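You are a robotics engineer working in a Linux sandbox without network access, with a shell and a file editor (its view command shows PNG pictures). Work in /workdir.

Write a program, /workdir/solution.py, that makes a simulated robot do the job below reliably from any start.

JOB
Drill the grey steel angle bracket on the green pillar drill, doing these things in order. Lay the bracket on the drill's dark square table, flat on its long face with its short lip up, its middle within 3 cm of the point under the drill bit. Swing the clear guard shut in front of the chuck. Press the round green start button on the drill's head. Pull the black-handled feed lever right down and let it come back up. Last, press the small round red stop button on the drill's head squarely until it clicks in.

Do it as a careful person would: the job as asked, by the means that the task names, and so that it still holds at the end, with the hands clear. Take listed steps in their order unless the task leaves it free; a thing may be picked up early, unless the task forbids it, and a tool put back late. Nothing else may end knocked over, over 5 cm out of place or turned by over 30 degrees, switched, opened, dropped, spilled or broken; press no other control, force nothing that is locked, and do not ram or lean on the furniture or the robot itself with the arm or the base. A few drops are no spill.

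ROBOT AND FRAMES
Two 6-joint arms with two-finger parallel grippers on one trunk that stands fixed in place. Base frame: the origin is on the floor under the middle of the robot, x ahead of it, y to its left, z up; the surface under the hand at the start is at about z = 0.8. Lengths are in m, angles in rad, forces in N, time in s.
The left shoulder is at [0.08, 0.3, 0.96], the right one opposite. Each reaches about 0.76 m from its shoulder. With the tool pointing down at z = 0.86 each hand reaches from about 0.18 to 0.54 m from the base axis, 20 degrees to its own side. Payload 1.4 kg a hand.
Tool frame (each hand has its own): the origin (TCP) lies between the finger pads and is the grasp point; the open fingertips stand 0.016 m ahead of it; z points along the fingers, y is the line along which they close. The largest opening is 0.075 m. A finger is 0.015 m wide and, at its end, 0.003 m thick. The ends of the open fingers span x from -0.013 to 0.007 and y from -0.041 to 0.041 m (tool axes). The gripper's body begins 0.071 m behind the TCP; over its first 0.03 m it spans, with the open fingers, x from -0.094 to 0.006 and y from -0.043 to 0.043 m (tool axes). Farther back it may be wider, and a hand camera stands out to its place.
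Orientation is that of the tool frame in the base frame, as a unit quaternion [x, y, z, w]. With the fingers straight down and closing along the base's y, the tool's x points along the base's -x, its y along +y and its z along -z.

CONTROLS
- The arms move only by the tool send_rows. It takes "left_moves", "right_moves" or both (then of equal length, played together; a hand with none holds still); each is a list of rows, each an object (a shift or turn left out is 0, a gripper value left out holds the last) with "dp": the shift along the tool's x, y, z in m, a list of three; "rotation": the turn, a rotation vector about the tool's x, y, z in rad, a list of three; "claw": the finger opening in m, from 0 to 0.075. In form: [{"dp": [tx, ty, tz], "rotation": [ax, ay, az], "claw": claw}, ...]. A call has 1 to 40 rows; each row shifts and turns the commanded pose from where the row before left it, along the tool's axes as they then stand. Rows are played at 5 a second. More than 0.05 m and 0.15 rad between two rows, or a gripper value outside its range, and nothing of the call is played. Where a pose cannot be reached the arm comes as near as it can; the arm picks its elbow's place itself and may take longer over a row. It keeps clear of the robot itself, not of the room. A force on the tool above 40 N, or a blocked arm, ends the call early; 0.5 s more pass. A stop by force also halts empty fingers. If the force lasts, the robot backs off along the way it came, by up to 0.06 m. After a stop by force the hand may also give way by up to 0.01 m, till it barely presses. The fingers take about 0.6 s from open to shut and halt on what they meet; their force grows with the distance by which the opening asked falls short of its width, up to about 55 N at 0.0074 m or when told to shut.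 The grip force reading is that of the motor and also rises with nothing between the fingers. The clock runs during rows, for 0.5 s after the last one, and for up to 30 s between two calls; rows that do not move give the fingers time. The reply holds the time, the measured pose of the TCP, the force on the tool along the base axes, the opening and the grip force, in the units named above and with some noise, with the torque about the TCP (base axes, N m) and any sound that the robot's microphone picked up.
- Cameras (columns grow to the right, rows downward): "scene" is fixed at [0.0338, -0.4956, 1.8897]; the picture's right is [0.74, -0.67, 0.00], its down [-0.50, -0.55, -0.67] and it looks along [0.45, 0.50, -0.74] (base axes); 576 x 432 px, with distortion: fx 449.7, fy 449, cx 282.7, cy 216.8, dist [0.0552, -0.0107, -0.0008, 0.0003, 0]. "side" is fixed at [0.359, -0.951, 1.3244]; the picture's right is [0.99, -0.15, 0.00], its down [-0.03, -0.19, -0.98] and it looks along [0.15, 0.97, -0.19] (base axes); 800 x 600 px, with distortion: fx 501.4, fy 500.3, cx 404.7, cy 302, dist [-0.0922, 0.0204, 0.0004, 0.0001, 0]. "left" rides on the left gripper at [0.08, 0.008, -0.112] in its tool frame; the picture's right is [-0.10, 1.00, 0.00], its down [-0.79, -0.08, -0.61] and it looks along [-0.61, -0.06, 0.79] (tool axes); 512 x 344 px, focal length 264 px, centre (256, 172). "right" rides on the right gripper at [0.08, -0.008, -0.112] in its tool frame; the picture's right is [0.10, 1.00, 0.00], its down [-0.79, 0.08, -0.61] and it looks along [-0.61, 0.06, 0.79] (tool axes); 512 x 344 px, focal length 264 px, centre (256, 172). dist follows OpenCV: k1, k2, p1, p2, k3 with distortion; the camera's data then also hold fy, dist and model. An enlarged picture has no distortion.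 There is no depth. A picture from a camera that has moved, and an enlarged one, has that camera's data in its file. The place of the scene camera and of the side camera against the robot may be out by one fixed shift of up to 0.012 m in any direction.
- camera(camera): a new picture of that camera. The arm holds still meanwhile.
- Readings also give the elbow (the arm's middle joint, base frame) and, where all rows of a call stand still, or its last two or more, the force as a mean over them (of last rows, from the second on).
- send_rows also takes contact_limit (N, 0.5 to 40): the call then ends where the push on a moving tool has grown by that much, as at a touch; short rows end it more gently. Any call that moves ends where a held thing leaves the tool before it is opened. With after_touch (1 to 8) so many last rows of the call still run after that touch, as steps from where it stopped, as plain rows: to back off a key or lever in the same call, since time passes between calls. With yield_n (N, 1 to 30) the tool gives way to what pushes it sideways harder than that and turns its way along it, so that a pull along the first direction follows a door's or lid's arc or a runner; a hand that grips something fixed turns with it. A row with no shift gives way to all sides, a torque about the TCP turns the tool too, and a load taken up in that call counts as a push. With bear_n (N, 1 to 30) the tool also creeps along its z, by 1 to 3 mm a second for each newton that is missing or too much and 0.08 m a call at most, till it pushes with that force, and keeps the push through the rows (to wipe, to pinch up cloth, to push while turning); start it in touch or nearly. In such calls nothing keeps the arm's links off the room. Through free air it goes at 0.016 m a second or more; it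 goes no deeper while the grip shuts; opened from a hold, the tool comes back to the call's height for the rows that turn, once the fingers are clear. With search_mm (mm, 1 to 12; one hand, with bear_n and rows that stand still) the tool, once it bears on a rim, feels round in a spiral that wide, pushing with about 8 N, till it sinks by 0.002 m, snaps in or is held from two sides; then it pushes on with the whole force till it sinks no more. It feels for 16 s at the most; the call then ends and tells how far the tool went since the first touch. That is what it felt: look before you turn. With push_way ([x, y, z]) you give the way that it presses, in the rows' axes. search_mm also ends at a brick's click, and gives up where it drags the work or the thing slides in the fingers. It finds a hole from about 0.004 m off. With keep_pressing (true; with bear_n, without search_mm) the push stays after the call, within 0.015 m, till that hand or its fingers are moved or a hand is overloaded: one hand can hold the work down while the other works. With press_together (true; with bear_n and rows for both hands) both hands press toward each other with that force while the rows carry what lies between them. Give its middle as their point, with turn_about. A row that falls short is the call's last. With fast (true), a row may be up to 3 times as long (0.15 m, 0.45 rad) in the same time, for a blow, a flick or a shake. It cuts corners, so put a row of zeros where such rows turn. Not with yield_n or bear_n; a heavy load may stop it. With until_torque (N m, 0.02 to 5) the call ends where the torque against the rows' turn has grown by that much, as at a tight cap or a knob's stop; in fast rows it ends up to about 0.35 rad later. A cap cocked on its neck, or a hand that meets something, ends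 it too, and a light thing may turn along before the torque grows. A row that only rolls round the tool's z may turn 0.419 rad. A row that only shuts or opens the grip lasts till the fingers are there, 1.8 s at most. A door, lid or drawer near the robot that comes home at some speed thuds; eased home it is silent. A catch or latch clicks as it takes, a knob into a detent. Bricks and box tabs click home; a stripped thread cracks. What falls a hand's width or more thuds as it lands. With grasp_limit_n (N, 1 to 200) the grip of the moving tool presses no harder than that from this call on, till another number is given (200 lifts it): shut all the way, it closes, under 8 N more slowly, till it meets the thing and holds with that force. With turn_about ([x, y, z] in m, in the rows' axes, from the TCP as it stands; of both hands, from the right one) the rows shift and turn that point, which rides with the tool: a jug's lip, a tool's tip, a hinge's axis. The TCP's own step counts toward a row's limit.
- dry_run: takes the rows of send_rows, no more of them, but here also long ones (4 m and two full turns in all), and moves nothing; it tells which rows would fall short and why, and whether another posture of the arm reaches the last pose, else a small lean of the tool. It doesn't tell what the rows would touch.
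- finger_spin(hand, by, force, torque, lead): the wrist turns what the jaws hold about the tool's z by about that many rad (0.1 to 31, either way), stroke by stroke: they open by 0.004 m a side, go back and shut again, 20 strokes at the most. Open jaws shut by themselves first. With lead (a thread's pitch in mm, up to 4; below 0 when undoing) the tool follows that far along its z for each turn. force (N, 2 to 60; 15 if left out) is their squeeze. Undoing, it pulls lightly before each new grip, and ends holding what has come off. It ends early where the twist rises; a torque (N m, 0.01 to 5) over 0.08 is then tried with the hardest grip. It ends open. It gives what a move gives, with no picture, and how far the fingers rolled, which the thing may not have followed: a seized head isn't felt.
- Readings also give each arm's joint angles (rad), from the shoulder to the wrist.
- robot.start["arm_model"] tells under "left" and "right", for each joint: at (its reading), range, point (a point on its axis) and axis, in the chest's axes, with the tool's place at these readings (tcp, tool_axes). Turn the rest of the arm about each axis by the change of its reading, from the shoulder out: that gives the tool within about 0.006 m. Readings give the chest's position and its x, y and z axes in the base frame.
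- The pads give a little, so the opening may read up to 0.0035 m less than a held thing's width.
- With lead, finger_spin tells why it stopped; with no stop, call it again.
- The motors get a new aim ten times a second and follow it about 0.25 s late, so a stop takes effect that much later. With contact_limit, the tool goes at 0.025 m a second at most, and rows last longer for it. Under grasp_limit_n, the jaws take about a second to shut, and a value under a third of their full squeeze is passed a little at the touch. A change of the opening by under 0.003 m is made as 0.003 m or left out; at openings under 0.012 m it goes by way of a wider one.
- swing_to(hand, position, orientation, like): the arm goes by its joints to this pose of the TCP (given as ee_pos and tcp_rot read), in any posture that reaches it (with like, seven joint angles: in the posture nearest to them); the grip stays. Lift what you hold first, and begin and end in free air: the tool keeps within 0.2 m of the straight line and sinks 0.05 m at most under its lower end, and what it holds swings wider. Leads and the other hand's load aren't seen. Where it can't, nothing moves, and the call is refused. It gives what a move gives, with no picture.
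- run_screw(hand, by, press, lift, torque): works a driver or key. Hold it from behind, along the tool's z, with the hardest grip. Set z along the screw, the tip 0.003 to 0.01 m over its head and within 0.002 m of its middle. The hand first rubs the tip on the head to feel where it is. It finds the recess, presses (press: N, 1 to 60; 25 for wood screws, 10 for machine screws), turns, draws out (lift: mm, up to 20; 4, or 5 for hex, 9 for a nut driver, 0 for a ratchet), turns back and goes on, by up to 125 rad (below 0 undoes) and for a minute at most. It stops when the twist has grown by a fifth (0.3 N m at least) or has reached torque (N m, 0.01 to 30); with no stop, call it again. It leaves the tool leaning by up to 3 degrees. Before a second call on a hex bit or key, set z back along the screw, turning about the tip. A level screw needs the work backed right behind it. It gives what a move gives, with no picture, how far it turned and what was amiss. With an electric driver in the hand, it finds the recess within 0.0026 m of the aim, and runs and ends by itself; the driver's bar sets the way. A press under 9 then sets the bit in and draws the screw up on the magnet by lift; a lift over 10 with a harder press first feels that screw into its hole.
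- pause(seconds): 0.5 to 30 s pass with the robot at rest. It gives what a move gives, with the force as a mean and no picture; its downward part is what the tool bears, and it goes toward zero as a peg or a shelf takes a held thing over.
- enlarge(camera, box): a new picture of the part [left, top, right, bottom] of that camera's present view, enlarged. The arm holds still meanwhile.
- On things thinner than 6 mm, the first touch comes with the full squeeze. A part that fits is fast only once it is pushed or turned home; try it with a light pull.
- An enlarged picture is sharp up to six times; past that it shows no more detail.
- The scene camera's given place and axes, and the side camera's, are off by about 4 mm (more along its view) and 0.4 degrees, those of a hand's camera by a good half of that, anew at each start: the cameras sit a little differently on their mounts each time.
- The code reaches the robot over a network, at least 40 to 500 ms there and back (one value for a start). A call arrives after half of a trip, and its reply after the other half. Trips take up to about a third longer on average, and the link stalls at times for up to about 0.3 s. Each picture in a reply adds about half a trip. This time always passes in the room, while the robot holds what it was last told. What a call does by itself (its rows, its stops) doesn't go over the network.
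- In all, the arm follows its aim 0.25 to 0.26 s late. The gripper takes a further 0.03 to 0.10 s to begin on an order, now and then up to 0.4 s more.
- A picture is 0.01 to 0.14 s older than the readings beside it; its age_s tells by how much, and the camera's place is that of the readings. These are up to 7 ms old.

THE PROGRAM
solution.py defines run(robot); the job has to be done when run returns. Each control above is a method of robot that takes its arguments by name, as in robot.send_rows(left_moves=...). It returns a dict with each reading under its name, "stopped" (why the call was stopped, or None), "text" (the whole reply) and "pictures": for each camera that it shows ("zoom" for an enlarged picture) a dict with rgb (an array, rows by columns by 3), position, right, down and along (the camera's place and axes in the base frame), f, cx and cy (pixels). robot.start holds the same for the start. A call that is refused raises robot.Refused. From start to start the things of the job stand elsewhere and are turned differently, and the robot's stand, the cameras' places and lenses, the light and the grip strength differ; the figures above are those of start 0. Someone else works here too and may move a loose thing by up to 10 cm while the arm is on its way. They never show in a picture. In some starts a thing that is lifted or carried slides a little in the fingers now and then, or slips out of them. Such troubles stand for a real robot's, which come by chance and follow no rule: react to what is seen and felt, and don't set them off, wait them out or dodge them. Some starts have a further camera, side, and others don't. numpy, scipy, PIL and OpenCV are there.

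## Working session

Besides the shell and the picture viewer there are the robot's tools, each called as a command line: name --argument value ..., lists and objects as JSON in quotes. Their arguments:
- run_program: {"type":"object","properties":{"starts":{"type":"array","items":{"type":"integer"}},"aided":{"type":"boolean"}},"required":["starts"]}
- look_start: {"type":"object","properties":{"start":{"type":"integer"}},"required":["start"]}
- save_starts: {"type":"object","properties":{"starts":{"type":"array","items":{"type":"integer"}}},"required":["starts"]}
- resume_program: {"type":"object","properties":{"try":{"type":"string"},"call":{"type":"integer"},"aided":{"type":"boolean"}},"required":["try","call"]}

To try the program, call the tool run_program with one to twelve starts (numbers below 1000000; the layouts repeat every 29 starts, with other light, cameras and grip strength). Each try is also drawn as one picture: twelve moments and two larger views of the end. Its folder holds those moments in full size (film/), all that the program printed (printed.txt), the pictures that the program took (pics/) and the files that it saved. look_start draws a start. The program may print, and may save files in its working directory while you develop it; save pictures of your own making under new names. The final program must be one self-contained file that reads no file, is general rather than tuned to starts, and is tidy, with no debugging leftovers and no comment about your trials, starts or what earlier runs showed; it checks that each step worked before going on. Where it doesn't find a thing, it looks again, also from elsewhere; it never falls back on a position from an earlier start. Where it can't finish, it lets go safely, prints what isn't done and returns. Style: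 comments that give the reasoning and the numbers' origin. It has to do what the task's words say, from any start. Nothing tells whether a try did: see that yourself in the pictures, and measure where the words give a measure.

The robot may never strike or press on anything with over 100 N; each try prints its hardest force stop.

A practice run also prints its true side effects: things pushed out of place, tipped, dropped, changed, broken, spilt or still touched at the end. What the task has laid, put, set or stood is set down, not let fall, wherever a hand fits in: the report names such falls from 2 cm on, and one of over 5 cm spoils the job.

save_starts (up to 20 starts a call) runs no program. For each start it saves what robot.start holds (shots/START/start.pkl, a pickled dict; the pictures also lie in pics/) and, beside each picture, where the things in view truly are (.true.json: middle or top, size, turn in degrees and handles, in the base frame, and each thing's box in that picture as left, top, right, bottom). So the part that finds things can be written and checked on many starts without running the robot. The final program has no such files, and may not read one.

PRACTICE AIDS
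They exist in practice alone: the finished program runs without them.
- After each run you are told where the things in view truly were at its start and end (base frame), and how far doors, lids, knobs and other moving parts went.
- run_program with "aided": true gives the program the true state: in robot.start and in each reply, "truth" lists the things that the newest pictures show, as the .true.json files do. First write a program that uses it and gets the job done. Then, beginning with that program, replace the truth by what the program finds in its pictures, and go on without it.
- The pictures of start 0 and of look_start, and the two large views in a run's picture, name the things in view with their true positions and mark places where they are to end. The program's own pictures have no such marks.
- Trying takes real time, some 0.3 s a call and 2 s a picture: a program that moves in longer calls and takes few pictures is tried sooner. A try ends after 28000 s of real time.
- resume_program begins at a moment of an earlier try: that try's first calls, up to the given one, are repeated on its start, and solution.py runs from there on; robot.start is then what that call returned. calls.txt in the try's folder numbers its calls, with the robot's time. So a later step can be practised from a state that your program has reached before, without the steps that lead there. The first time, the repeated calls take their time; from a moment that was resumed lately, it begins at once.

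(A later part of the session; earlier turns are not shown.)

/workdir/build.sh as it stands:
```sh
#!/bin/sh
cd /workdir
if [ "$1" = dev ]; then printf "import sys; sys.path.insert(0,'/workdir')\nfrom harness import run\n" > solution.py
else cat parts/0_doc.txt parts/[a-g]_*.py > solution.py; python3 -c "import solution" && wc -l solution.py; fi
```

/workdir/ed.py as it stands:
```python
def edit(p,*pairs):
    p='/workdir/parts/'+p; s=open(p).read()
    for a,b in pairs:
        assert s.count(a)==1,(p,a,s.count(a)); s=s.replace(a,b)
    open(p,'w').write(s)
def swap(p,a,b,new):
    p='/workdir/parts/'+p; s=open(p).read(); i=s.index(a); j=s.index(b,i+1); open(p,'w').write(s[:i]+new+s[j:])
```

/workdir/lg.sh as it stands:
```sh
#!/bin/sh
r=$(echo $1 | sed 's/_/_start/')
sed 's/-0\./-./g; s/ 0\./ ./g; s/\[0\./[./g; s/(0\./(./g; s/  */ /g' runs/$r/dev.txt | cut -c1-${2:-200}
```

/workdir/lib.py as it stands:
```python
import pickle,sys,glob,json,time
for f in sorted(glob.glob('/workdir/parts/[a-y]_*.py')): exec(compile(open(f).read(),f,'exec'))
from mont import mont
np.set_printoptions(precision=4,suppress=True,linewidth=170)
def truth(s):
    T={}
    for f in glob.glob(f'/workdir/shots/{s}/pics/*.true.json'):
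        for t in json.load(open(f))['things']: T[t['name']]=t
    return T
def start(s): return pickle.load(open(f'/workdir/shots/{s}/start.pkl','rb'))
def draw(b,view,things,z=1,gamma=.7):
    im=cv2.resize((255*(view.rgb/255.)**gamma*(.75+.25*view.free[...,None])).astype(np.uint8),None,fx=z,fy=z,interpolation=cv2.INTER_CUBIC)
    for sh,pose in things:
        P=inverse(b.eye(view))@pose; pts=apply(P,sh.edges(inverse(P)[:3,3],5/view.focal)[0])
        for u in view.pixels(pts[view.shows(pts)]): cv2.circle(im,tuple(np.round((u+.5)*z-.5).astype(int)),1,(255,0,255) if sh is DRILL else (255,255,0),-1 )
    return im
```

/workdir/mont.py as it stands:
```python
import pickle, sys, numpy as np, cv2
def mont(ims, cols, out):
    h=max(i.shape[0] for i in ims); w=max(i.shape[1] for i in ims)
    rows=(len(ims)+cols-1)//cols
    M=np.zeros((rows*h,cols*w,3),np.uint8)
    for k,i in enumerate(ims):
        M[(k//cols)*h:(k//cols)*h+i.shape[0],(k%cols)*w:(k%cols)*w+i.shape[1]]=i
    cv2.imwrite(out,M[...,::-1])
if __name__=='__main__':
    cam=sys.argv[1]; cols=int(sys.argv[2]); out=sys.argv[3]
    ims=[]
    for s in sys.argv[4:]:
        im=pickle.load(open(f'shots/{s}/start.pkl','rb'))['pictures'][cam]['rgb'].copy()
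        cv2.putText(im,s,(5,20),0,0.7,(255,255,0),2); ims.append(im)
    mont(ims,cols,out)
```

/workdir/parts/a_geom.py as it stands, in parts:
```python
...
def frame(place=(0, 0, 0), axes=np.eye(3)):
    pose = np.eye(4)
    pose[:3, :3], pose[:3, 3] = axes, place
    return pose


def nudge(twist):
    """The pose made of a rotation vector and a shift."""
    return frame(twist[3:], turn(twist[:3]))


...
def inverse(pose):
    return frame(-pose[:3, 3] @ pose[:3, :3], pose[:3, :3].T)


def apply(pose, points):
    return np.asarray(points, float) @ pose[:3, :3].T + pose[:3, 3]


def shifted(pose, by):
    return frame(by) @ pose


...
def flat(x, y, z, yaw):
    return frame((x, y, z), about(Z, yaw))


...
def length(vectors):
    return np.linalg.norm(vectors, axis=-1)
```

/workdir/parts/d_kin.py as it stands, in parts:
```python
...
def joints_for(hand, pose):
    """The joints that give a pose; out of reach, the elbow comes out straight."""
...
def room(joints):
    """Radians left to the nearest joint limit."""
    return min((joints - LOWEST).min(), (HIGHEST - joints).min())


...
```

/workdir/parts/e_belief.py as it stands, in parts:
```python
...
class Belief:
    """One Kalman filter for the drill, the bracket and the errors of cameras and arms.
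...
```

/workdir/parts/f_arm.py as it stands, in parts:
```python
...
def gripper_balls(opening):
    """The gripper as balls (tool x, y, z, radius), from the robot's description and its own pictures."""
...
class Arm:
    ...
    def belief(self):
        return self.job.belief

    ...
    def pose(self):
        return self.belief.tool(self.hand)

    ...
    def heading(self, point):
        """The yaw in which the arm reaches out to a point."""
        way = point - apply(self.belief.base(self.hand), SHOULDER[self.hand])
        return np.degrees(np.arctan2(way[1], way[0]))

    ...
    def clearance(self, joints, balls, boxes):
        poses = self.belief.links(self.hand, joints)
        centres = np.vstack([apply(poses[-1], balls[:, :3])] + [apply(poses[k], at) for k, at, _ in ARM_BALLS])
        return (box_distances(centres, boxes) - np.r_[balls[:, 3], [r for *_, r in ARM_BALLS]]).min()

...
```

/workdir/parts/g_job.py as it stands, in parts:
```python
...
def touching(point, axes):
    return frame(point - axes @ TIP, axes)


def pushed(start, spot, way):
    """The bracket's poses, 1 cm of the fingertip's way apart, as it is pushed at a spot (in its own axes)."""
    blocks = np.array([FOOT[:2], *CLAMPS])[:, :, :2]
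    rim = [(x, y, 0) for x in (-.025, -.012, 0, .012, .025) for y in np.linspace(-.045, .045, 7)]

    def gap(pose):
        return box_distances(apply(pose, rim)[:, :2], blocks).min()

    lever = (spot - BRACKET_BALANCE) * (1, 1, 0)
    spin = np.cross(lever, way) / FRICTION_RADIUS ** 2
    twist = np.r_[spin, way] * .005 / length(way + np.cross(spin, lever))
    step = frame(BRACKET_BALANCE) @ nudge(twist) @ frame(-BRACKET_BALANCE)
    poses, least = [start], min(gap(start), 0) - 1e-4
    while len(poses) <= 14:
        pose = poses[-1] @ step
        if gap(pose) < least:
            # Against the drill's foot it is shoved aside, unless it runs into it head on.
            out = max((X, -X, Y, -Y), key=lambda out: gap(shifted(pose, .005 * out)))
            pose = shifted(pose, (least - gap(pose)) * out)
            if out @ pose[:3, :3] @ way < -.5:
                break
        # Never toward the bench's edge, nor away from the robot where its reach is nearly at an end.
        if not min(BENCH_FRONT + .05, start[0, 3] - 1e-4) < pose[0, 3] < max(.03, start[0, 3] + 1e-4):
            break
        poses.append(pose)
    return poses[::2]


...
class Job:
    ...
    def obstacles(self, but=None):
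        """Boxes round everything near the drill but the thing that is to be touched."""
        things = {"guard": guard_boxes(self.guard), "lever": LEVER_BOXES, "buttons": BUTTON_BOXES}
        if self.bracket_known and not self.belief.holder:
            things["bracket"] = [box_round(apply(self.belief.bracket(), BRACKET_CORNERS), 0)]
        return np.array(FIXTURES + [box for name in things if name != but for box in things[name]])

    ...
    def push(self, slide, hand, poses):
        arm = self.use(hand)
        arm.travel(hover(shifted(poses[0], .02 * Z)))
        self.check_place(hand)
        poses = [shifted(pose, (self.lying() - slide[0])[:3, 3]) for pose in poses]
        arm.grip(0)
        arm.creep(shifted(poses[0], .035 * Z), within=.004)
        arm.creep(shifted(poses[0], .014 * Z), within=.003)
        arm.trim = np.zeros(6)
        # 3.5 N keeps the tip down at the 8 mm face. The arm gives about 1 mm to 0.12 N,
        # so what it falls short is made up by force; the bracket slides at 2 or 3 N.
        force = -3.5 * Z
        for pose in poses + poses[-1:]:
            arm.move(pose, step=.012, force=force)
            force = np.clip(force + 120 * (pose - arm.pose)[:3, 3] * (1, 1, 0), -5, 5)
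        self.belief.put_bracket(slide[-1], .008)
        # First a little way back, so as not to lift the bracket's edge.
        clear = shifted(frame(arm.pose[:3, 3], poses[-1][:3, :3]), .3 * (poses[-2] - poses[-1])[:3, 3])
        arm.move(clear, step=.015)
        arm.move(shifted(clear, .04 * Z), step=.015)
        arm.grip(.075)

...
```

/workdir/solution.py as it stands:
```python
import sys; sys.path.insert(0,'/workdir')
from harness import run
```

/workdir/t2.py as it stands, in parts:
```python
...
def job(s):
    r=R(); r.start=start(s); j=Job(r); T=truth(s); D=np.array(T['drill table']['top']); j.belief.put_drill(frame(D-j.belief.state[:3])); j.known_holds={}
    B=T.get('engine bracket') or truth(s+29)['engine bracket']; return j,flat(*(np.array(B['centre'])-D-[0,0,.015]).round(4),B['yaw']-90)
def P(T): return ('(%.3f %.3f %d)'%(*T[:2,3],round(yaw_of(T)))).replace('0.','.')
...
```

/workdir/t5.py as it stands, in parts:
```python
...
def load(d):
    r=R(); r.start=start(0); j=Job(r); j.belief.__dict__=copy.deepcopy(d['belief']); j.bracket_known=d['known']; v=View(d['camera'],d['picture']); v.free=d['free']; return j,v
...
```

```bash
cd /workdir && ./lg.sh 036_138 200 | grep -v 'gauge\|find_br\|recover' | sed 's/the readings are from.*//; s/ -\.1[12][0-9] / /g' | head -78
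```

```text
#6 t16 finish 
 spot True [1.0, 1.0, .85] (.100 -.230 y-0) true (.098 -.229 y0 t0)
 spot True [.99, .83] (.096 -.229 y-0) true (.098 -.229 y0 t0)
#11 t31 push right at [ .034 -.02 ] 7cm to (.055 -.211 y-48) p50 r90
 place [1.0] (.096 -.229 y-0) true (.098 -.229 y0 t0)
 lag 1,0,2 4,0,2 5,1,2 4,1,2 4,0,2 3,-1,2 3,-2,1 3,-3,2 2,-2,1
 spot True [.97, .86] (.042 -.219 y-29) true (.043 -.219 y-29 t0)
 spot True [.97, .75] (.041 -.219 y-29) true (.043 -.219 y-29 t0)
#36 t74 push right at [.034 .021] 7cm to (-.012 -.205 y3) p50 r0
 place [.95] (.041 -.219 y-29) true (.043 -.219 y-29 t0)
 lag -2,-1,1 7,-7,1 5,-3,1 4,0,0 2,2,0 1,2,0 1,1,0 1,1,0 1,1,0
 spot True [.97, .62] (-.016 -.181 y-20) true (-.015 -.181 y-21 t0)
 spot True [.99, .8] (-.016 -.181 y-21) true (-.015 -.181 y-21 t0)
#61 t109 push right at [.034 .008] 6cm to (-.072 -.172 y-20) p44 r0
 place [.95] (-.016 -.181 y-21) true (-.015 -.181 y-21 t0)
 lag -3,-1,2 8,-3,2 7,-3,2 4,0,1 4,1,1 2,1,1 2,1,1 2,1,1
 spot True [.96, .83] (-.070 -.171 y-22) true (-.070 -.171 y-22 t0)
 spot True [.98, .81] (-.071 -.172 y-23) true (-.070 -.171 y-22 t0)
#87 t145 push right at [-.034 -.036] 5cm to (-.045 -.174 y13) p44 r0
 place [.99] (-.071 -.172 y-23) true (-.070 -.171 y-22 t0)
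 lag -7,-2,0 -18,4,-1
 ! 99 ['stopped in row 4 (right hand): the force on the tool passed its limit at 40 N (
PRINT Trying again: the right hand was stopped: stopped in row 4 (right hand): the force on the tool passed its limit at 40 N (
 spot True [.98, .9] (-.062 -.173 y-10) true (-.061 -.173 y-10 t0)
 spot True [.99, .87] (-.063 -.174 y-10) true (-.061 -.173 y-10 t0)
#106 t172 push right at [-.034 -.036] 3cm to (-.046 -.174 y11) p44 r0
 place [.99] (-.063 -.174 y-10) true (-.061 -.173 y-10 t0)
 creep r #113 [-2.8 -.8 -2.7] [-.1 .6 -.1] trim [ .1 .6 -.1 -.6 -.3 .1]
 lag -7,-3,-1 -17,1,-1
 ! 118 ['stopped in row 3 (right hand): the force on the tool passed its limit at 40 N (
PRINT Trying again: the right hand was stopped: stopped in row 3 (right hand): the force on the tool passed its limit at 40 N (
 spot True [.98, .85] (-.058 -.174 y-5) true (-.058 -.174 y-5 t0)
 spot True [.98, .82] (-.060 -.175 y-5) true (-.058 -.174 y-5 t0)
#125 t198 push right at [-.034 -.036] 2cm to (-.048 -.174 y9) p44 r0
 place [.99] (-.060 -.175 y-5) true (-.058 -.174 y-5 t0)
 lag -7,-2,-1 -18,0,-1
 ! 137 ['stopped in row 4 (right hand): the force on the tool passed its limit at 40 N (
PRINT Trying again: the right hand was stopped: stopped in row 4 (right hand): the force on the tool passed its limit at 40 N (
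 spot True [.96, .81] (-.051 -.172 y5) true (-.051 -.172 y5 t0)
 spot True [.99, .78] (-.052 -.173 y5) true (-.051 -.172 y5 t0)
#144 t225 push right at [-.034 -.036] 2cm to (-.041 -.172 y19) p44 r0
 place [.99] (-.053 -.173 y5) true (-.051 -.172 y5 t0)
 creep r #151 [-2.1 -.3 -2.2] [. .4 .1] trim [-.1 .6 -.2 -.3 -. -.1]
 lag -6,0,-1 -18,0,-1 -4,0,0 -1,-1,1
 spot True [.98, .83] (-.042 -.170 y18) true (-.042 -.170 y18 t0)
 spot True [.99, .8] (-.043 -.171 y17) true (-.042 -.170 y18 t0)
#164 t253 push right at [.034 .008] 7cm to (-.109 -.193 y18) p44 r0
 place [1.0] (-.042 -.171 y17) true (-.042 -.170 y18 t0)
 lag -2,0,3 8,4,2 6,3,2 5,3,2 3,1,1 4,1,1 3,1,1 1,0,1 1,0,1
 spot True [.98, .83] (-.110 -.194 y18) true (-.110 -.194 y18 t0)
 spot True [.98, .78] (-.114 -.195 y17) true (-.110 -.194 y18 t0)
#189 t289 push right at [.034 .008] 7cm to (-.177 -.216 y18) p44 r0
 place [1.0] (-.114 -.195 y17) true (-.110 -.194 y18 t0)
 lag -2,-1,2 8,2,2 8,3,2 6,2,2 6,2,2 4,1,2 3,2,1 1,1,2 1,1,1
 spot True [.98, .83] (-.178 -.216 y18) true (-.177 -.216 y18 t0)
 spot True [.89, .72] (-.181 -.218 y18) true (-.177 -.216 y18 t0)
#217 t334 carry ('left', 0, 74) (-.008 .000 .000 y0)
 place [.96] (-.181 -.218 y18) true (-.177 -.216 y18 t0)
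 creep l #228 [-1.1 2. -3.6] [-.2 . .5] trim [-. -.7 1. -.5 -.5 1.3]
 ! 229 ['stopped in row 5 (left hand): the held thing left the tool; the commanded pose is now the measured one']
PRINT Trying again: the left hand was stopped: stopped in row 5 (left hand): the held thing left the tool; the commanded pose is now the measured one
PRINT Trying again: no free way for the left hand
 spot True [.98, .84] (-.191 -.218 y18) true (-.188 -.217 y18 t0)
 spot True [.94, .74] (-.192 -.217 y18) true (-.188 -.217 y18 t0)
#240 t388 carry ('left', 0, 74) (-.008 .000 .000 y0)
 place [.91] (-.192 -.217 y18) true (-.188 -.217 y18 t0)
 grip [.96] (-.055 -.010 .070 y-1) [-2.5 -3.6 -.9] moved [ .2 . -.2] [ 2. -1. -.] true (-.057 -.009 .070 y0 t4)
#261 t425 set_down 
 spot True [1.0, .91] (-.009 .000 .000 y0) true (-.009 .001 .000 y0 t0)
#270 t446 shut_guard 
 guard True 90 true 90.0
 ! 288 ['heard: click']
 guard True 0 true -.0
 spot True [1.0, .93] (-.009 .001 .000 y-0) true (-.009 .001 .000 y0 t0)
#295 t498 switch 
 panel left False
 ! 306 ['heard: click']
 push l [3. . .] [-2.8 .3 -1.6] [-.2 .7 .6] F [-9.8, 2.8, -4.6]
```

```bash
cd /workdir && ./lg.sh 036_117 200 | grep -v 'gauge\|find_br\|recover' | sed 's/the readings are from.*//; s/ -\.1[12][0-9] / /g' | grep -B12 -A5 'no free'; ./lg.sh 036_128 200 | grep -v 'gauge\|find_br\|recover' | sed 's/the readings are from.*//; s/ -\.1[12][0-9] / /g' | grep -B5 -A3 'PRINT Try'
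```

```text
#12 t31 push right at [.034 .021] 7cm to (-.084 -.190 y32) p44 r0
 place [.97] (-.030 -.177 y0) true (-.029 -.176 y0 t0)
 lag 0,0,3 8,0,2 6,0,2 5,0,2 3,1,1 2,1,1 3,2,1 1,1,1 1,1,1
 spot True [.98, .83] (-.097 -.185 y15) true (-.096 -.186 y15 t0)
 spot True [.99, .8] (-.098 -.186 y15) true (-.096 -.186 y15 t0)
#37 t64 push right at [.034 .008] 7cm to (-.164 -.204 y15) p44 r0
 place [.98] (-.098 -.186 y14) true (-.096 -.186 y15 t0)
 lag -3,1,4 9,2,4 6,2,3 6,2,3 5,2,3 4,2,2 3,1,2 2,0,2 2,0,2
 spot True [.98, .85] (-.165 -.204 y15) true (-.163 -.204 y16 t0)
 spot True [.91, .7] (-.165 -.203 y15) true (-.163 -.204 y16 t0)
#66 t105 carry ('left', 0, 82) (-.008 .000 .000 y0)
PRINT Trying again: the bracket seems to have been moved
PRINT Trying again: no free way for the left hand
 spot True [.98, .83, .63] (-.165 -.204 y16) true (-.163 -.204 y16 t0)
 spot True [.98, .78] (-.169 -.206 y15) true (-.163 -.204 y16 t0)
#77 t132 carry ('right', 0, 74) (-.008 .000 .000 y0)
 place [.94] (-.169 -.207 y16) true (-.163 -.204 y16 t0)
 creep r #89 [1.9 .6 2.4] [ .1 -.6 -.1] trim [ .1 -.4 .4 2.2 -.1 .3]
 spot True [1.0, .83] (-.059 -.173 y0) true (-.058 -.172 y0 t0)
#11 t27 push right at [-.034 -.036] 2cm to (-.047 -.173 y14) p44 r0
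 place [.96] (-.059 -.173 y0) true (-.058 -.172 y0 t0)
 lag -7,0,-1 -16,1,-1
 ! 23 ['stopped in row 3 (right hand): the force on the tool passed its limit at 40 N (
PRINT Trying again: the right hand was stopped: stopped in row 3 (right hand): the force on the tool passed its limit at 40 N (
 spot True [.98, .82] (-.056 -.172 y3) true (-.056 -.172 y3 t0)
 spot True [.99, .81] (-.057 -.172 y3) true (-.056 -.172 y3 t0)
#30 t51 push right at [-.034 -.036] 2cm to (-.046 -.171 y17) p44 r0
```

```bash
cd /workdir && python3 - <<'E'
from ed import *
edit('g_job.py',
('''    lever = (spot - BRACKET_BALANCE) * (1, 1, 0)
''','''    # Behind a far face the finger bears on the edge with about the bracket's own weight,
    # which draws the middle of the friction halfway to it.
    middle = (BRACKET_BALANCE + spot) / 2 if start[0, :3] @ way < -.5 else BRACKET_BALANCE
    lever = (spot - middle) * (1, 1, 0)
'''),
('step = frame(BRACKET_BALANCE) @ nudge(twist) @ frame(-BRACKET_BALANCE)','step = frame(middle) @ nudge(twist) @ frame(-middle)'),
('''        arm.trim = np.zeros(6)
        # 3.5 N keeps the tip down at the 8 mm face. The arm gives about 1 mm to 0.12 N,
        # so what it falls short is made up by force; the bracket slides at 2 or 3 N.
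        force = -3.5 * Z
        for pose''','''        # 3.5 N keeps the tip down at the 8 mm face. Only where it leads the way must it stay
        # in the air, as it would dig into the bench like a chisel.
        force = np.zeros(3)
        if (poses[-1] - poses[0])[:2, 3] @ poses[0][:2, 2] < .2 * length((poses[-1] - poses[0])[:2, 3]):
            arm.trim, force = np.zeros(6), -3.5 * Z
        # The arm gives about 1 mm to 0.12 N, so what it falls short is made up by force; the bracket slides at 2 or 3 N.
        for pose'''))
E
cat > t.py <<'E'
from t2 import *
for st,sp,n,act in (((.096,-.229,0),-.02,7,'.042 -.219 -29'),((.041,-.219,-29),.021,7,'-.016 -.181 -20'),((-.03,-.177,0),.021,7,'-.097 -.185 15')):
    print(P(pushed(flat(*st[:2],BENCH_Z,st[2]),np.array([.025,sp,0]),-X)[n]),act)
E
python3 t.py; OMP_NUM_THREADS=1 python3 t2.py | cut -c1-330
```

```text
(.043 -.207 -34) .042 -.219 -29
(-.019 -.200 -11) -.016 -.181 -20
(-.092 -.191 18) -.097 -.185 15
1 (-.029 -.176 0) PUSHr e1.02 34,20 7cm p50 r0 (-.091 -.191 18) PUSHr e1.39 34,8 7cm p44 r0 (-.158 -.212 18) r0/66 1.0T l0/74 1.0G 0s
3 (.104 -.230 0) PUSHr e0.62 34,-4 7cm p56 r90 (.037 -.217 -18) PUSHr e0.93 34,21 7cm p44 r90 (-.026 -.210 0) r0/50 1.0T l0/74 1.0G 1s
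12 (-.058 -.172 0) PUSHr e1.63 -33,-36 2cm p44 r0 (-.048 -.171 14) PUSHr e1.10 34,21 7cm p44 r45 (-.105 -.201 32) PUSHr e1.49 34,-5 7cm p44 r0 (-.169 -.225 14) r0/66 1.0T l0/74 1.0G 1s
15 (-.036 -.177 0) PUSHr e0.83 34,20 7cm p44 r0 (-.098 -.192 18) PUSHr e1.44 34,7 7cm p44 r0 (-.165 -.213 18) r0/66 1.0T l0/74 1.0G 0s
22 (.098 -.229 0) PUSHr e0.65 34,20 7cm p56 r90 (.036 -.242 18) r0/50 1.0T l0/74 1.0G 1s
24 (-.141 -.165 0) PUSHr e1.92 34,8 5cm p44 r0 (-.191 -.165 0) r0/74 1.0G 0s
26 (-.089 -.186 0) PUSHr e1.57 34,20 7cm p44 r0 (-.151 -.199 18) l0/74 1.0G 0s
28 (.112 -.170 0) PUSHr e0.51 34,-19 6cm p61 r90 (.066 -.172 -29) PUSHr e0.74 34,8 7cm p50 r90 (.005 -.172 -29) PUSHr e1.03 34,21 7cm p44 r90 (-.055 -.170 -12) PUSHr e1.74 -34,-36 4cm p44 r0 (-.035 -.171 17) PUSHr e1.02 34,8 7cm p44 r0 (-.103 -.191 17) PUSHr e1.54 34,8 7cm p44 r0 (-.170 -.212 17) l0/74 1.0G 3s
```

run_program --starts '[157,167,148,139,141,143]' --aided true

```text
start 157: the program ran to its end; ended at 450 s after 222 calls; force stops 0; side effects: none; picture: runs/037_start157/film.png
truly, at the start (base frame, m): engine bracket middle [0.642, -0.172, 0.815], turned 90.0 degrees; drill table top [0.7, 0.0, 0.92], turned -90.0 degrees; chuck guard middle [0.683, 0.117, 1.076], turned to 90.0 degrees (shut 0.0, open 100.0); pillar drill start button middle [0.626, 0.028, 1.25], slid to -0.0 (shut 0.0, open 0.004); drill feed lever middle [0.641, -0.089, 1.305], turned to -0.0 degrees (shut 0.0, open 100.0); pillar drill stop button middle [0.626, -0.028, 1.25], slid to -0.0 (shut 0.0, open 0.004); hand tools drawer middle [0.653, -0.2, 0.659], slid to 0.0 (shut 0.0, open 0.359); pressed parts bin middle [0.72, 0.57, 0.84], turned -90.0 degrees
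truly, at the end (base frame, m): engine bracket middle [0.691, -0.003, 0.935], turned 90.0 degrees; drill table top [0.7, 0.0, 0.92], turned -90.0 degrees; chuck guard middle [0.664, 0.014, 1.076], turned to 0.0 degrees (shut 0.0, open 100.0); pillar drill start button middle [0.626, 0.028, 1.25], slid to -0.0 (shut 0.0, open 0.004); drill feed lever middle [0.641, -0.089, 1.305], turned to -0.0 degrees (shut 0.0, open 100.0); pillar drill stop button middle [0.626, -0.028, 1.25], slid to -0.0 (shut 0.0, open 0.004)
truly, parts that move: chuck guard turns from 0 (shut) to 100 (open) degrees: 90 at the start, 0 to 90 on the way, 0 at the end; pillar drill start button slides from 0 (shut) to 4 (open) mm: -0 at the start, -0 to 4 on the way, -0 at the end; drill feed lever turns from 0 (shut) to 100 (open) degrees: -0 at the start, -0 to 80.1 on the way, -0 at the end; pillar drill stop button slides from 0 (shut) to 4 (open) mm: -0 at the start, -0 to 4 on the way, -0 at the end; hand tools drawer slides from 0 (shut) to 359 (open) mm: 0 at the start, 0 to 0 on the way, 0 at the end; drill chuck turns from 0 (shut) to 360 (open) degrees: 0 at the start, 0 to 415647 on the way, 415647 at the end; drill quill slides from 0 (shut) to 80 (open) mm: -0 at the start, -0 to 64.1 on the way, -0 at the end; wire wheel start button slides from 0 (shut) to 4 (open) mm: -0 at the start, -0 to -0 on the way, -0 at the end
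The bracket is drilled and the drill is stopped.
calls 223 t 450.0 cpu 26

start 167: the program ran to its end; ended at 398 s after 230 calls; force stops 0; side effects: none; picture: runs/037_start167/film.png
truly, at the start (base frame, m): engine bracket middle [0.748, -0.179, 0.815], turned 90.0 degrees; drill table top [0.65, 0.05, 0.92], turned -90.0 degrees; chuck guard middle [0.633, 0.167, 1.076], turned to 90.0 degrees (shut 0.0, open 100.0); pillar drill start button middle [0.576, 0.078, 1.25], slid to -0.0 (shut 0.0, open 0.004); drill feed lever middle [0.591, -0.039, 1.305], turned to -0.0 degrees (shut 0.0, open 100.0); pillar drill stop button middle [0.576, 0.022, 1.25], slid to -0.0 (shut 0.0, open 0.004); hand tools drawer middle [0.603, -0.15, 0.659], slid to 0.0 (shut 0.0, open 0.359); drill chuck middle [0.65, 0.05, 1.069], turned to 0.0 degrees (shut 0.0, open 360.0); pressed parts bin middle [0.67, 0.62, 0.84], turned -90.0 degrees; drill quill middle [0.65, 0.05, 1.143], slid to -0.0 (shut 0.0, open 0.08)
truly, at the end (base frame, m): engine bracket middle [0.642, 0.05, 0.935], turned 90.0 degrees; drill table top [0.65, 0.05, 0.92], turned -90.0 degrees; chuck guard middle [0.614, 0.064, 1.076], turned to 0.0 degrees (shut 0.0, open 100.0); pillar drill start button middle [0.576, 0.078, 1.25], slid to -0.0 (shut 0.0, open 0.004); drill feed lever middle [0.591, -0.039, 1.305], turned to -0.0 degrees (shut 0.0, open 100.0); pillar drill stop button middle [0.576, 0.022, 1.25], slid to -0.0 (shut 0.0, open 0.004)
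truly, parts that move: chuck guard turns from 0 (shut) to 100 (open) degrees: 90 at the start, 0 to 90 on the way, 0 at the end; pillar drill start button slides from 0 (shut) to 4 (open) mm: -0 at the start, -0 to 4 on the way, -0 at the end; drill feed lever turns from 0 (shut) to 100 (open) degrees: -0 at the start, -0 to 80.1 on the way, -0 at the end; pillar drill stop button slides from 0 (shut) to 4 (open) mm: -0 at the start, -0 to 4 on the way, -0 at the end; hand tools drawer slides from 0 (shut) to 359 (open) mm: 0 at the start, 0 to 0 on the way, 0 at the end; drill chuck turns from 0 (shut) to 360 (open) degrees: 0 at the start, 0 to 364993 on the way, 364993 at the end; drill quill slides from 0 (shut) to 80 (open) mm: -0 at the start, -0 to 64.1 on the way, -0 at the end
The bracket is drilled and the drill is stopped.
calls 231 t 397.9 cpu 25

start 148: the program ran to its end; ended at 335 s after 184 calls; force stops 0; side effects: none; picture: runs/037_start148/film.png
truly, at the start (base frame, m): engine bracket middle [0.754, -0.18, 0.815], turned 90.0 degrees; drill table top [0.65, 0.05, 0.92], turned -90.0 degrees; chuck guard middle [0.633, 0.167, 1.076], turned to 90.0 degrees (shut 0.0, open 100.0); pillar drill start button middle [0.576, 0.078, 1.25], slid to -0.0 (shut 0.0, open 0.004); drill feed lever middle [0.591, -0.039, 1.305], turned to -0.0 degrees (shut 0.0, open 100.0); pillar drill stop button middle [0.576, 0.022, 1.25], slid to -0.0 (shut 0.0, open 0.004); hand tools drawer middle [0.603, -0.15, 0.659], slid to 0.0 (shut 0.0, open 0.359); drill chuck middle [0.65, 0.05, 1.069], turned to 0.0 degrees (shut 0.0, open 360.0); pressed parts bin middle [0.67, 0.62, 0.84], turned -90.0 degrees; drill quill middle [0.65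, 0.05, 1.143], slid to -0.0 (shut 0.0, open 0.08)
truly, at the end (base frame, m): engine bracket middle [0.642, 0.052, 0.935], turned 90.0 degrees; drill table top [0.65, 0.05, 0.92], turned -90.0 degrees; chuck guard middle [0.614, 0.064, 1.076], turned to 0.0 degrees (shut 0.0, open 100.0); pillar drill start button middle [0.576, 0.078, 1.25], slid to -0.0 (shut 0.0, open 0.004); drill feed lever middle [0.591, -0.039, 1.305], turned to -0.0 degrees (shut 0.0, open 100.0); pillar drill stop button middle [0.576, 0.022, 1.25], slid to -0.0 (shut 0.0, open 0.004); wire wheel start button middle [0.581, -0.56, 0.86], slid to -0.0 (shut 0.0, open 0.004); wire wheel stop button middle [0.581, -0.615, 0.86], slid to -0.0 (shut 0.0, open 0.004)
truly, parts that move: chuck guard turns from 0 (shut) to 100 (open) degrees: 90 at the start, 0 to 90 on the way, 0 at the end; pillar drill start button slides from 0 (shut) to 4 (open) mm: -0 at the start, -0 to 4 on the way, -0 at the end; drill feed lever turns from 0 (shut) to 100 (open) degrees: -0 at the start, -0 to 80.1 on the way, -0 at the end; pillar drill stop button slides from 0 (shut) to 4 (open) mm: -0 at the start, -0 to 4 on the way, -0 at the end; hand tools drawer slides from 0 (shut) to 359 (open) mm: 0 at the start, 0 to 0 on the way, 0 at the end; drill chuck turns from 0 (shut) to 360 (open) degrees: 0 at the start, 0 to 363606 on the way, 363606 at the end; drill quill slides from 0 (shut) to 80 (open) mm: -0 at the start, -0 to 64 on the way, -0 at the end; wire wheel start button slides from 0 (shut) to 4 (open) mm: -0 at the start, -0 to -0 on the way, -0 at the end
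Trying again: the bracket seems to have been moved
The bracket is drilled and the drill is stopped.
calls 185 t 334.5 cpu 21

start 139: the program ran to its end; ended at 394 s after 220 calls; force stops 0; side effects: none; picture: runs/037_start139/film.png
truly, at the start (base frame, m): engine bracket middle [0.591, -0.226, 0.815], turned 90.0 degrees; drill table top [0.7, 0.0, 0.92], turned -90.0 degrees; chuck guard middle [0.683, 0.117, 1.076], turned to 90.0 degrees (shut 0.0, open 100.0); pillar drill start button middle [0.626, 0.028, 1.25], slid to -0.0 (shut 0.0, open 0.004); drill feed lever middle [0.641, -0.089, 1.305], turned to -0.0 degrees (shut 0.0, open 100.0); pillar drill stop button middle [0.626, -0.028, 1.25], slid to -0.0 (shut 0.0, open 0.004); hand tools drawer middle [0.653, -0.2, 0.659], slid to 0.0 (shut 0.0, open 0.359); wire wheel start button middle [0.631, -0.61, 0.86], slid to -0.0 (shut 0.0, open 0.004); pressed parts bin middle [0.72, 0.57, 0.84], turned -90.0 degrees; wire wheel stop button middle [0.631, -0.665, 0.86], slid to -0.0 (shut 0.0, open 0.004)
truly, at the end (base frame, m): engine bracket middle [0.697, -0.004, 0.935], turned 90.0 degrees; drill table top [0.7, 0.0, 0.92], turned -90.0 degrees; chuck guard middle [0.664, 0.014, 1.076], turned to -0.0 degrees (shut 0.0, open 100.0); pillar drill start button middle [0.626, 0.028, 1.25], slid to -0.0 (shut 0.0, open 0.004); drill feed lever middle [0.641, -0.089, 1.305], turned to -0.0 degrees (shut 0.0, open 100.0); pillar drill stop button middle [0.626, -0.028, 1.25], slid to -0.0 (shut 0.0, open 0.004); wire wheel start button middle [0.631, -0.61, 0.86], slid to -0.0 (shut 0.0, open 0.004)
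truly, parts that move: chuck guard turns from 0 (shut) to 100 (open) degrees: 90 at the start, -0 to 90 on the way, -0 at the end; pillar drill start button slides from 0 (shut) to 4 (open) mm: -0 at the start, -0 to 3.6 on the way, -0 at the end; drill feed lever turns from 0 (shut) to 100 (open) degrees: -0 at the start, -0 to 80 on the way, -0 at the end; pillar drill stop button slides from 0 (shut) to 4 (open) mm: -0 at the start, -0 to 4 on the way, -0 at the end; hand tools drawer slides from 0 (shut) to 359 (open) mm: 0 at the start, 0 to 0 on the way, 0 at the end; wire wheel start button slides from 0 (shut) to 4 (open) mm: -0 at the start, -0 to -0 on the way, -0 at the end; wire wheel stop button slides from 0 (shut) to 4 (open) mm: -0 at the start, -0 to -0 on the way, -0 at the end; drill chuck turns from 0 (shut) to 360 (open) degrees: 0 at the start, 0 to 375422 on the way, 375422 at the end
Trying again: the bracket is gone
Trying again: the bracket seems to have been moved
Trying again: the right hand was stopped: stopped in row 5 (right hand): the held thing left the tool; the commanded pose is now the measured one
The bracket is drilled and the drill is stopped.
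calls 221 t 393.9 cpu 27

start 141: the program ran to its end; ended at 316 s after 184 calls; force stops 0; side effects: none; picture: runs/037_start141/film.png
truly, at the start (base frame, m): engine bracket middle [0.61, -0.201, 0.815], turned 90.0 degrees; drill table top [0.7, 0.05, 0.92], turned -90.0 degrees; chuck guard middle [0.683, 0.167, 1.076], turned to 90.0 degrees (shut 0.0, open 100.0); pillar drill start button middle [0.626, 0.078, 1.25], slid to -0.0 (shut 0.0, open 0.004); drill feed lever middle [0.641, -0.039, 1.305], turned to -0.0 degrees (shut 0.0, open 100.0); pillar drill stop button middle [0.626, 0.022, 1.25], slid to -0.0 (shut 0.0, open 0.004); hand tools drawer middle [0.653, -0.15, 0.659], slid to 0.0 (shut 0.0, open 0.359); drill chuck middle [0.7, 0.05, 1.069], turned to 0.0 degrees (shut 0.0, open 360.0)
truly, at the end (base frame, m): engine bracket middle [0.692, 0.052, 0.935], turned 90.0 degrees; drill table top [0.7, 0.05, 0.92], turned -90.0 degrees; chuck guard middle [0.664, 0.064, 1.076], turned to 0.0 degrees (shut 0.0, open 100.0); pillar drill start button middle [0.626, 0.078, 1.25], slid to -0.0 (shut 0.0, open 0.004); drill feed lever middle [0.641, -0.039, 1.305], turned to -0.0 degrees (shut 0.0, open 100.0); pillar drill stop button middle [0.626, 0.022, 1.25], slid to -0.0 (shut 0.0, open 0.004); wire wheel start button middle [0.631, -0.56, 0.86], slid to -0.0 (shut 0.0, open 0.004); wire wheel stop button middle [0.631, -0.615, 0.86], slid to -0.0 (shut 0.0, open 0.004)
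truly, parts that move: chuck guard turns from 0 (shut) to 100 (open) degrees: 90 at the start, 0 to 90 on the way, 0 at the end; pillar drill start button slides from 0 (shut) to 4 (open) mm: -0 at the start, -0 to 4 on the way, -0 at the end; drill feed lever turns from 0 (shut) to 100 (open) degrees: -0 at the start, -0 to 80.1 on the way, -0 at the end; pillar drill stop button slides from 0 (shut) to 4 (open) mm: -0 at the start, -0 to 4 on the way, -0 at the end; hand tools drawer slides from 0 (shut) to 359 (open) mm: 0 at the start, 0 to 0 on the way, 0 at the end; drill chuck turns from 0 (shut) to 360 (open) degrees: 0 at the start, 0 to 315125 on the way, 315125 at the end; drill quill slides from 0 (shut) to 80 (open) mm: -0 at the start, -0 to 64.1 on the way, -0 at the end; wire wheel start button slides from 0 (shut) to 4 (open) mm: -0 at the start, -0 to -0 on the way, -0 at the end
The bracket is drilled and the drill is stopped.
calls 185 t 315.5 cpu 19

start 143: the program ran to its end; ended at 267 s after 173 calls; force stops 0; side effects: none; picture: runs/037_start143/film.png
truly, at the start (base frame, m): engine bracket middle [0.588, -0.267, 0.815], turned 90.0 degrees; drill table top [0.65, 0.0, 0.92], turned -90.0 degrees; chuck guard middle [0.633, 0.117, 1.076], turned to 90.0 degrees (shut 0.0, open 100.0); pillar drill start button middle [0.576, 0.028, 1.25], slid to -0.0 (shut 0.0, open 0.004); drill feed lever middle [0.591, -0.089, 1.305], turned to -0.0 degrees (shut 0.0, open 100.0); pillar drill stop button middle [0.576, -0.028, 1.25], slid to -0.0 (shut 0.0, open 0.004); hand tools drawer middle [0.603, -0.2, 0.659], slid to 0.0 (shut 0.0, open 0.359); pressed parts bin middle [0.67, 0.57, 0.84], turned -90.0 degrees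; drill chuck middle [0.65, 0.0, 1.069], turned to 0.0 degrees (shut 0.0, open 360.0)
truly, at the end (base frame, m): engine bracket middle [0.642, 0.004, 0.935], turned 90.0 degrees; drill table top [0.65, 0.0, 0.92], turned -90.0 degrees; chuck guard middle [0.614, 0.014, 1.076], turned to 0.0 degrees (shut 0.0, open 100.0); pillar drill start button middle [0.576, 0.028, 1.25], slid to -0.0 (shut 0.0, open 0.004); drill feed lever middle [0.591, -0.089, 1.305], turned to -0.0 degrees (shut 0.0, open 100.0); pillar drill stop button middle [0.576, -0.028, 1.25], slid to -0.0 (shut 0.0, open 0.004); wire wheel start button middle [0.581, -0.61, 0.86], slid to -0.0 (shut 0.0, open 0.004); wire wheel stop button middle [0.581, -0.665, 0.86], slid to -0.0 (shut 0.0, open 0.004)
truly, parts that move: chuck guard turns from 0 (shut) to 100 (open) degrees: 90 at the start, 0 to 90 on the way, 0 at the end; pillar drill start button slides from 0 (shut) to 4 (open) mm: -0 at the start, -0 to 4 on the way, -0 at the end; drill feed lever turns from 0 (shut) to 100 (open) degrees: -0 at the start, -0 to 80.1 on the way, -0 at the end; pillar drill stop button slides from 0 (shut) to 4 (open) mm: -0 at the start, -0 to 4 on the way, -0 at the end; hand tools drawer slides from 0 (shut) to 359 (open) mm: 0 at the start, 0 to 0 on the way, 0 at the end; drill chuck turns from 0 (shut) to 360 (open) degrees: 0 at the start, 0 to 299105 on the way, 299105 at the end; drill quill slides from 0 (shut) to 80 (open) mm: -0 at the start, -0 to 64.1 on the way, -0 at the end; wire wheel start button slides from 0 (shut) to 4 (open) mm: -0 at the start, -0 to -0 on the way, -0 at the end
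The bracket is drilled and the drill is stopped.
calls 174 t 267.4 cpu 16
```

```bash
cd /workdir && cp -r parts keep/parts_v4 && ./build.sh && cp solution.py keep/v4.py && ./build.sh dev; for r in 157 167 148; do echo == $r; ./lg.sh 037_$r 200 | grep  'push right\|lag\|carry\|PRINT T' | sed 's/ -\.1[12][0-9] / /g'; done; echo; ./lg.sh 037_139 200 | grep -v 'gauge\|find_br\|recover' | sed 's/the commanded.*//; s/ -\.1[12][0-9] / /g' | head -34; grep -h 'push [lr] ' runs/03[67]*/dev.txt | awk '{print $3,$4}' | sort | uniq -c
```

```text
1563 solution.py
== 157
#12 t37 push right at [-.034 -.036] 2cm to (-.048 -.171 y14) p44 r0
#32 t71 push right at [.034 .021] 7cm to (-.106 -.201 y31) p44 r45
 lag -2,0,3 8,1,4 7,4,3 6,4,3 6,3,3 4,2,3 3,2,2 1,2,2 1,2,2
#58 t119 push right at [.034 .008] 7cm to (-.180 -.216 y18) p44 r0
 lag -2,0,3 9,3,2 7,2,2 3,2,2 3,1,2 3,1,2 2,0,2 2,0,1 1,0,1
#84 t163 carry ('right', 0, 74) (-.008 .000 .000 y0)
PRINT The bracket is drilled and the drill is stopped.
== 167
#11 t32 push right at [ .034 -.02 ] 7cm to (.045 -.206 y-34) p50 r90
 lag -1,-1,3 5,1,3 5,0,2 4,1,3 4,-2,2 3,-2,2 3,-2,2 2,-1,2 2,-1,2
#39 t78 push right at [.034 .021] 7cm to (-.029 -.218 y5) p44 r45
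 lag 1,0,0 5,-3,0 4,-2,0 3,0,0 2,1,0 2,1,0 1,2,-1 1,1,0 1,1,0
#64 t115 carry ('right', 0, 46) (-.068 -.035 .000 y20)
#93 t158 carry ('right', 0, 74) (-.008 .000 .000 y0)
PRINT The bracket is drilled and the drill is stopped.
== 148
#11 t33 push right at [.034 .021] 7cm to (.042 -.243 y17) p56 r90
PRINT Trying again: the bracket seems to have been moved
#19 t50 carry ('right', 0, 50) (-.068 .000 .000 y20)
#48 t96 carry ('right', 0, 74) (-.008 .000 .000 y0)
PRINT The bracket is drilled and the drill is stopped.

#6 t17 finish 
 spot True [.73, .7, .62] (-.185 -.011 y48) true (-.109 -.226 y0 t0)
 spot False [.39, .38, .0] (-.185 -.011 y48) true (-.109 -.226 y0 t0)
PRINT Trying again: the bracket is gone
 spot True [.92, .92, .92] (-.111 -.226 y-0) true (-.109 -.226 y0 t0)
 spot True [1.0, .8] (-.112 -.228 y-0) true (-.109 -.226 y0 t0)
#17 t42 carry ('right', 0, 50) (-.068 -.035 .000 y40)
PRINT Trying again: the bracket seems to have been moved
 spot True [.98, .98, .98] (-.075 -.317 y-0) true (-.074 -.317 y0 t0)
 spot True [.99, .78] (-.075 -.318 y0) true (-.074 -.317 y0 t0)
#25 t55 carry ('right', 0, 50) (-.068 -.035 .000 y40)
 place [.97] (-.075 -.318 y0) true (-.074 -.317 y0 t0)
 ! 40 ['stopped in row 5 (right hand): the held thing left the tool; 
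PRINT Trying again: the right hand was stopped: stopped in row 5 (right hand): the held thing left the tool; 
 spot True [.96, .8] (-.095 -.304 y5) true (-.094 -.304 y5 t0)
 spot True [1.0, .8] (-.094 -.304 y5) true (-.094 -.304 y5 t0)
#47 t86 carry ('right', 0, 50) (-.068 -.035 .000 y20)
 place [.97] (-.094 -.304 y5) true (-.094 -.304 y5 t0)
 grip [1.0] (-.107 -.047 .069 y21) [ 1. -3.2 21. ] moved [ .6 -1.9 .5] [ 3. 1. -2.] true (-.109 -.046 .069 y20 t3)
#67 t119 set_down 
 spot True [.93, .82] (-.073 -.033 .000 y19) true (-.069 -.033 .000 y19 t0)
#77 t141 carry ('left', 0, 74) (-.008 .000 .000 y0)
 place [.98] (-.073 -.033 .000 y19) true (-.069 -.033 .000 y19 t0)
#96 t170 set_down 
 spot True [1.0, .93] (-.004 -.004 .000 y-0) true (-.003 -.004 .000 y0 t0)
#105 t192 shut_guard 
 guard True 90 true 90.0
 creep l #114 [-.2 . 3.3] [-.3 -.4 .3] trim [-.5 .2 .1 -.9 .6 -.4]
 ! 123 ['heard: click']
 guard True 0 true -.0
 spot True [1.0, .89] (-.004 -.004 .001 y-0) true (-.003 -.004 .000 y0 t0)
#130 t245 switch 
 panel right False
 creep r #142 [ 1.8 .1 -3.5] [ .4 .2 -.2] trim [-.1 .1 .2 .1 .1 .2]
      1 [-0.2 -0.
      1 [-0.2 0.
      1 [-0.4 -0.1
      1 [0. 0.
     28 [3. 0.
```

```bash
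cd /workdir && cat > t11.py <<'E'
from t2 import *
j,B=job(28); arm=j.arms['left']; boxes=j.obstacles()
def turned(th):
    P0=B@frame((0,.041,0))@flat(0,0,0,th)@frame((0,-.041,0))
    top=apply(P0,BRACKET_CORNERS)[:,1].max(); return shifted(P0,(0,min(0,-.121-top),0))
for th in (0,10,20,30,45):
    Bt=turned(th); res=[]
    for hand in HANDS:
      arm=j.arms[hand]
      for pitch,dy,along,jaws,h,roll in itertools.product((38,46,50,54,58),(0,-10,-20,10),(0,-.008,-.014),(.036,.026),(.010,.015),(0,)):
        axes=aim(dy,pitch,roll); pose=Bt@frame((along-.006*0,LIP_Y,h-(axes@(.007,0,.017))[2]),axes)
        q=j.belief.joints_for(hand,pose); c=arm.clearance(q,gripper_balls(jaws),boxes)
        # reach margin: how far the pose can be pushed out radially
        m=0
        for d in np.arange(0,.04,.002):
            hd=np.radians(arm.heading(pose[:3,3]))
            if j.belief.joints_for(hand,shifted(pose,(d*np.cos(hd),d*np.sin(hd),0)))[2]<LOWEST[2]: break
            m=d+.002
        if m>0 and c>.002 and room(q)>0: res.append((round(m*1000),round(c*1000),hand,pitch,dy,along,jaws,h,round(apply(inverse(Bt)@pose,(0,0,.016))[0]*1000)))
    print(th,P(Bt),len(res))
    for r in sorted(res,key=lambda r:-min(r[0]/3,r[1]))[:3]+[r for r in sorted(res,reverse=True) if r[4]==0 and r[5]==0 and r[6]==.036 and r[7]==.01][:1]: print('   ',r)
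E
OMP_NUM_THREADS=1 python3 t11.py
```

```text
0 (.112 -.170 0) 0
10 (.119 -.170 10) 0
20 (.126 -.172 20) 0
30 (.133 -.172 30) 0
45 (.141 -.170 45) 0
```

```bash
cd /workdir && sed -i 's/(0,-.008,-.014)/(0,-.014,-.022,-.028)/; s/(0,-10,-20,10)/(0,-10,-20,-30,10)/; s/if m>0 and c>.002 and room(q)>0/if m>0 and c>-.02 and room(q)>0/' t11.py && OMP_NUM_THREADS=1 python3 t11.py
```

```text
0 (.112 -.170 0) 64
    (8, -11, 'left', 54, 10, -0.022, 0.026, 0.015, -9)
    (12, -11, 'left', 54, 10, -0.028, 0.026, 0.015, -15)
    (12, -12, 'left', 58, 10, -0.014, 0.026, 0.015, -1)
    (12, -17, 'left', 58, 0, 0, 0.036, 0.01, 14)
10 (.119 -.170 10) 68
    (4, -8, 'left', 54, 0, -0.022, 0.026, 0.015, -9)
    (10, -8, 'left', 54, 0, -0.028, 0.026, 0.01, -15)
    (10, -8, 'left', 54, 0, -0.028, 0.026, 0.015, -15)
20 (.126 -.172 20) 48
    (4, 1, 'left', 54, -10, -0.028, 0.026, 0.015, -15)
    (4, -2, 'left', 50, -20, -0.028, 0.026, 0.01, -16)
    (4, -2, 'left', 50, -20, -0.028, 0.026, 0.015, -16)
30 (.133 -.172 30) 40
    (8, 1, 'left', 54, -30, -0.022, 0.026, 0.015, -11)
    (12, 1, 'left', 54, -30, -0.028, 0.036, 0.015, -17)
    (12, 1, 'left', 54, -30, -0.028, 0.026, 0.015, -17)
45 (.141 -.170 45) 0
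```

```bash
cd /workdir && cat > t12.py <<'E'
from lib import *
import os
for d in sorted(glob.glob('runs/03[0-7]_start*')+glob.glob('runs/02[89]_start*')):
    if not os.path.exists(d+'/spots.pkl'): continue
    D=[x for x in pickle.load(open(d+'/spots.pkl','rb')) if x['camera']=='right']
    if len(D)<2: continue
    L=pickle.load(open(d+'/calls.pkl','rb')); top=[t for o in L for t in o[2].get('truth',[]) or [] if t['name']=='drill table'][0]['top']
    b=Belief.__new__(Belief); b.__dict__.update(D[1]['belief']); o=[]
    for r in np.arange(.78,.7,-.001):
        p=np.array([.06+r*np.cos(.4),-.3+r*np.sin(.4),.802])-top
        ax=aim(23,61,90); pose=touching(p,ax)
        if b.joints_for('right',pose)[2]>LOWEST[2]: break
    print(d[5:],int(d.split('start')[1])%29,'reach %.3f'%r,np.degrees(b.state[34:40]).round(1))
E
python3 t12.py
```

```text
028_start0 0 reach 0.742 [-0.2  0.  -0.  -2.1 -1.  -0.5]
028_start11 11 reach 0.754 [-0.6 -0.   0.1  0.5  1.9 -3.2]
028_start14 14 reach 0.749 [-0.2 -0.6 -0.1 -0.9 -0.2  0.7]
028_start9 9 reach 0.766 [-0.3  0.2  0.7  3.8  2.7  0.4]
029_start15 15 reach 0.765 [ 0.1  0.2  0.1  2.7  0.4 -4.6]
029_start16 16 reach 0.744 [-0.3 -0.2 -0.1 -1.3  0.6  2.5]
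029_start18 18 reach 0.743 [-0.  -0.2 -0.1 -2.2  0.3 -0.3]
029_start26 26 reach 0.762 [ 0.1  0.1  0.3  2.7 -2.9  5.1]
030_start57 28 reach 0.736 [ 0.1 -0.2 -0.2 -3.5  1.  -3.2]
030_start86 28 reach 0.737 [-0.1 -0.  -0.2 -3.8  0.9 -3. ]
031_start28 28 reach 0.737 [-0.  -0.2 -0.2 -3.6  0.6 -2.9]
031_start57 28 reach 0.737 [ 0.  -0.1 -0.2 -3.7  1.  -3.1]
032_start28 28 reach 0.737 [ 0.  -0.2 -0.2 -3.5  0.5 -2.9]
032_start86 28 reach 0.736 [-0.1 -0.1 -0.2 -3.8  1.  -3.1]
034_start86 28 reach 0.737 [-0.1 -0.1 -0.2 -3.8  0.9 -3. ]
035_start86 28 reach 0.736 [-0.2 -0.1 -0.2 -3.8  0.9 -2.9]
036_start117 1 reach 0.764 [ 0.2 -0.1 -0.1  3.2 -1.1  3.6]
036_start119 3 reach 0.756 [ 0.1  0.3 -0.1  0.5 -2.1 -1.2]
036_start128 12 reach 0.765 [ 0.2 -0.   0.   3.2 -1.7 -0.3]
036_start135 19 reach 0.749 [-0.2 -0.1  0.1 -0.6 -0.9 -1.7]
036_start136 20 reach 0.759 [-0.3  0.4  0.   2.2  0.7  1.3]
036_start138 22 reach 0.763 [-0.9  0.3  0.2  3.   1.9  2.3]
036_start140 24 reach 0.755 [-0.1  0.2  0.3  1.2 -0.8  1.9]
037_start139 23 reach 0.739 [ 0.4 -0.   0.1 -3.  -2.5  0.7]
037_start141 25 reach 0.768 [-0.4  0.2  0.3  4.3  1.  -2.3]
037_start143 27 reach 0.745 [ 0.1  0.2 -0.1 -1.8 -0.5 -4.8]
037_start148 3 reach 0.757 [ 0.   0.1  0.   0.8 -2.2 -1.3]
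037_start157 12 reach 0.764 [ 0.4  0.1  0.   2.8 -1.8 -0. ]
037_start167 22 reach 0.763 [-0.6  0.3  0.1  3.   2.1  2.2]
```

```bash
cd /workdir && cat > t.py <<'E'
from lib import *
rows=[]
for s in range(29):
    T=truth(s); D=np.array(T['drill table']['top']); B=np.array((T.get('engine bracket') or truth(s+29)['engine bracket'])['centre'])
    rows.append((tuple(D[:2]),s,((B-D)[:2]*1000).round().astype(int).tolist(),round(np.hypot(B[0]-.06,B[1]+.3),3)))
for k,g in itertools.groupby(sorted(rows),key=lambda r:r[0]): print([float(x) for x in k],' '.join('%d:%s%.2f'%r[1:] for r in g).replace(', ',','))
E
python3 t.py
```

```text
[0.6, 0.2] 28:[112,-170]0.73
[0.65, -0.05] 6:[-81,-245]0.51 7:[-151,-295]0.44 13:[-87,-281]0.50 20:[9,-272]0.60
[0.65, 0.0] 8:[44,-336]0.64 10:[-214,-257]0.38 24:[-141,-165]0.47 27:[-62,-267]0.53
[0.65, 0.05] 0:[49,-306]0.64 3:[104,-230]0.70 4:[4,-308]0.59 5:[-43,-217]0.56 9:[-96,-227]0.51 22:[98,-229]0.70 26:[-89,-186]0.53
[0.7, 0.0] 1:[-29,-176]0.62 2:[-168,-88]0.52 11:[-29,-208]0.62 12:[-58,-172]0.60 14:[-124,-243]0.52 15:[-36,-177]0.62 16:[-49,-257]0.59 18:[-91,-273]0.55 19:[-60,-236]0.58 21:[-219,-184]0.44 23:[-109,-226]0.54
[0.7, 0.05] 17:[-27,-268]0.62 25:[-90,-251]0.56
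```

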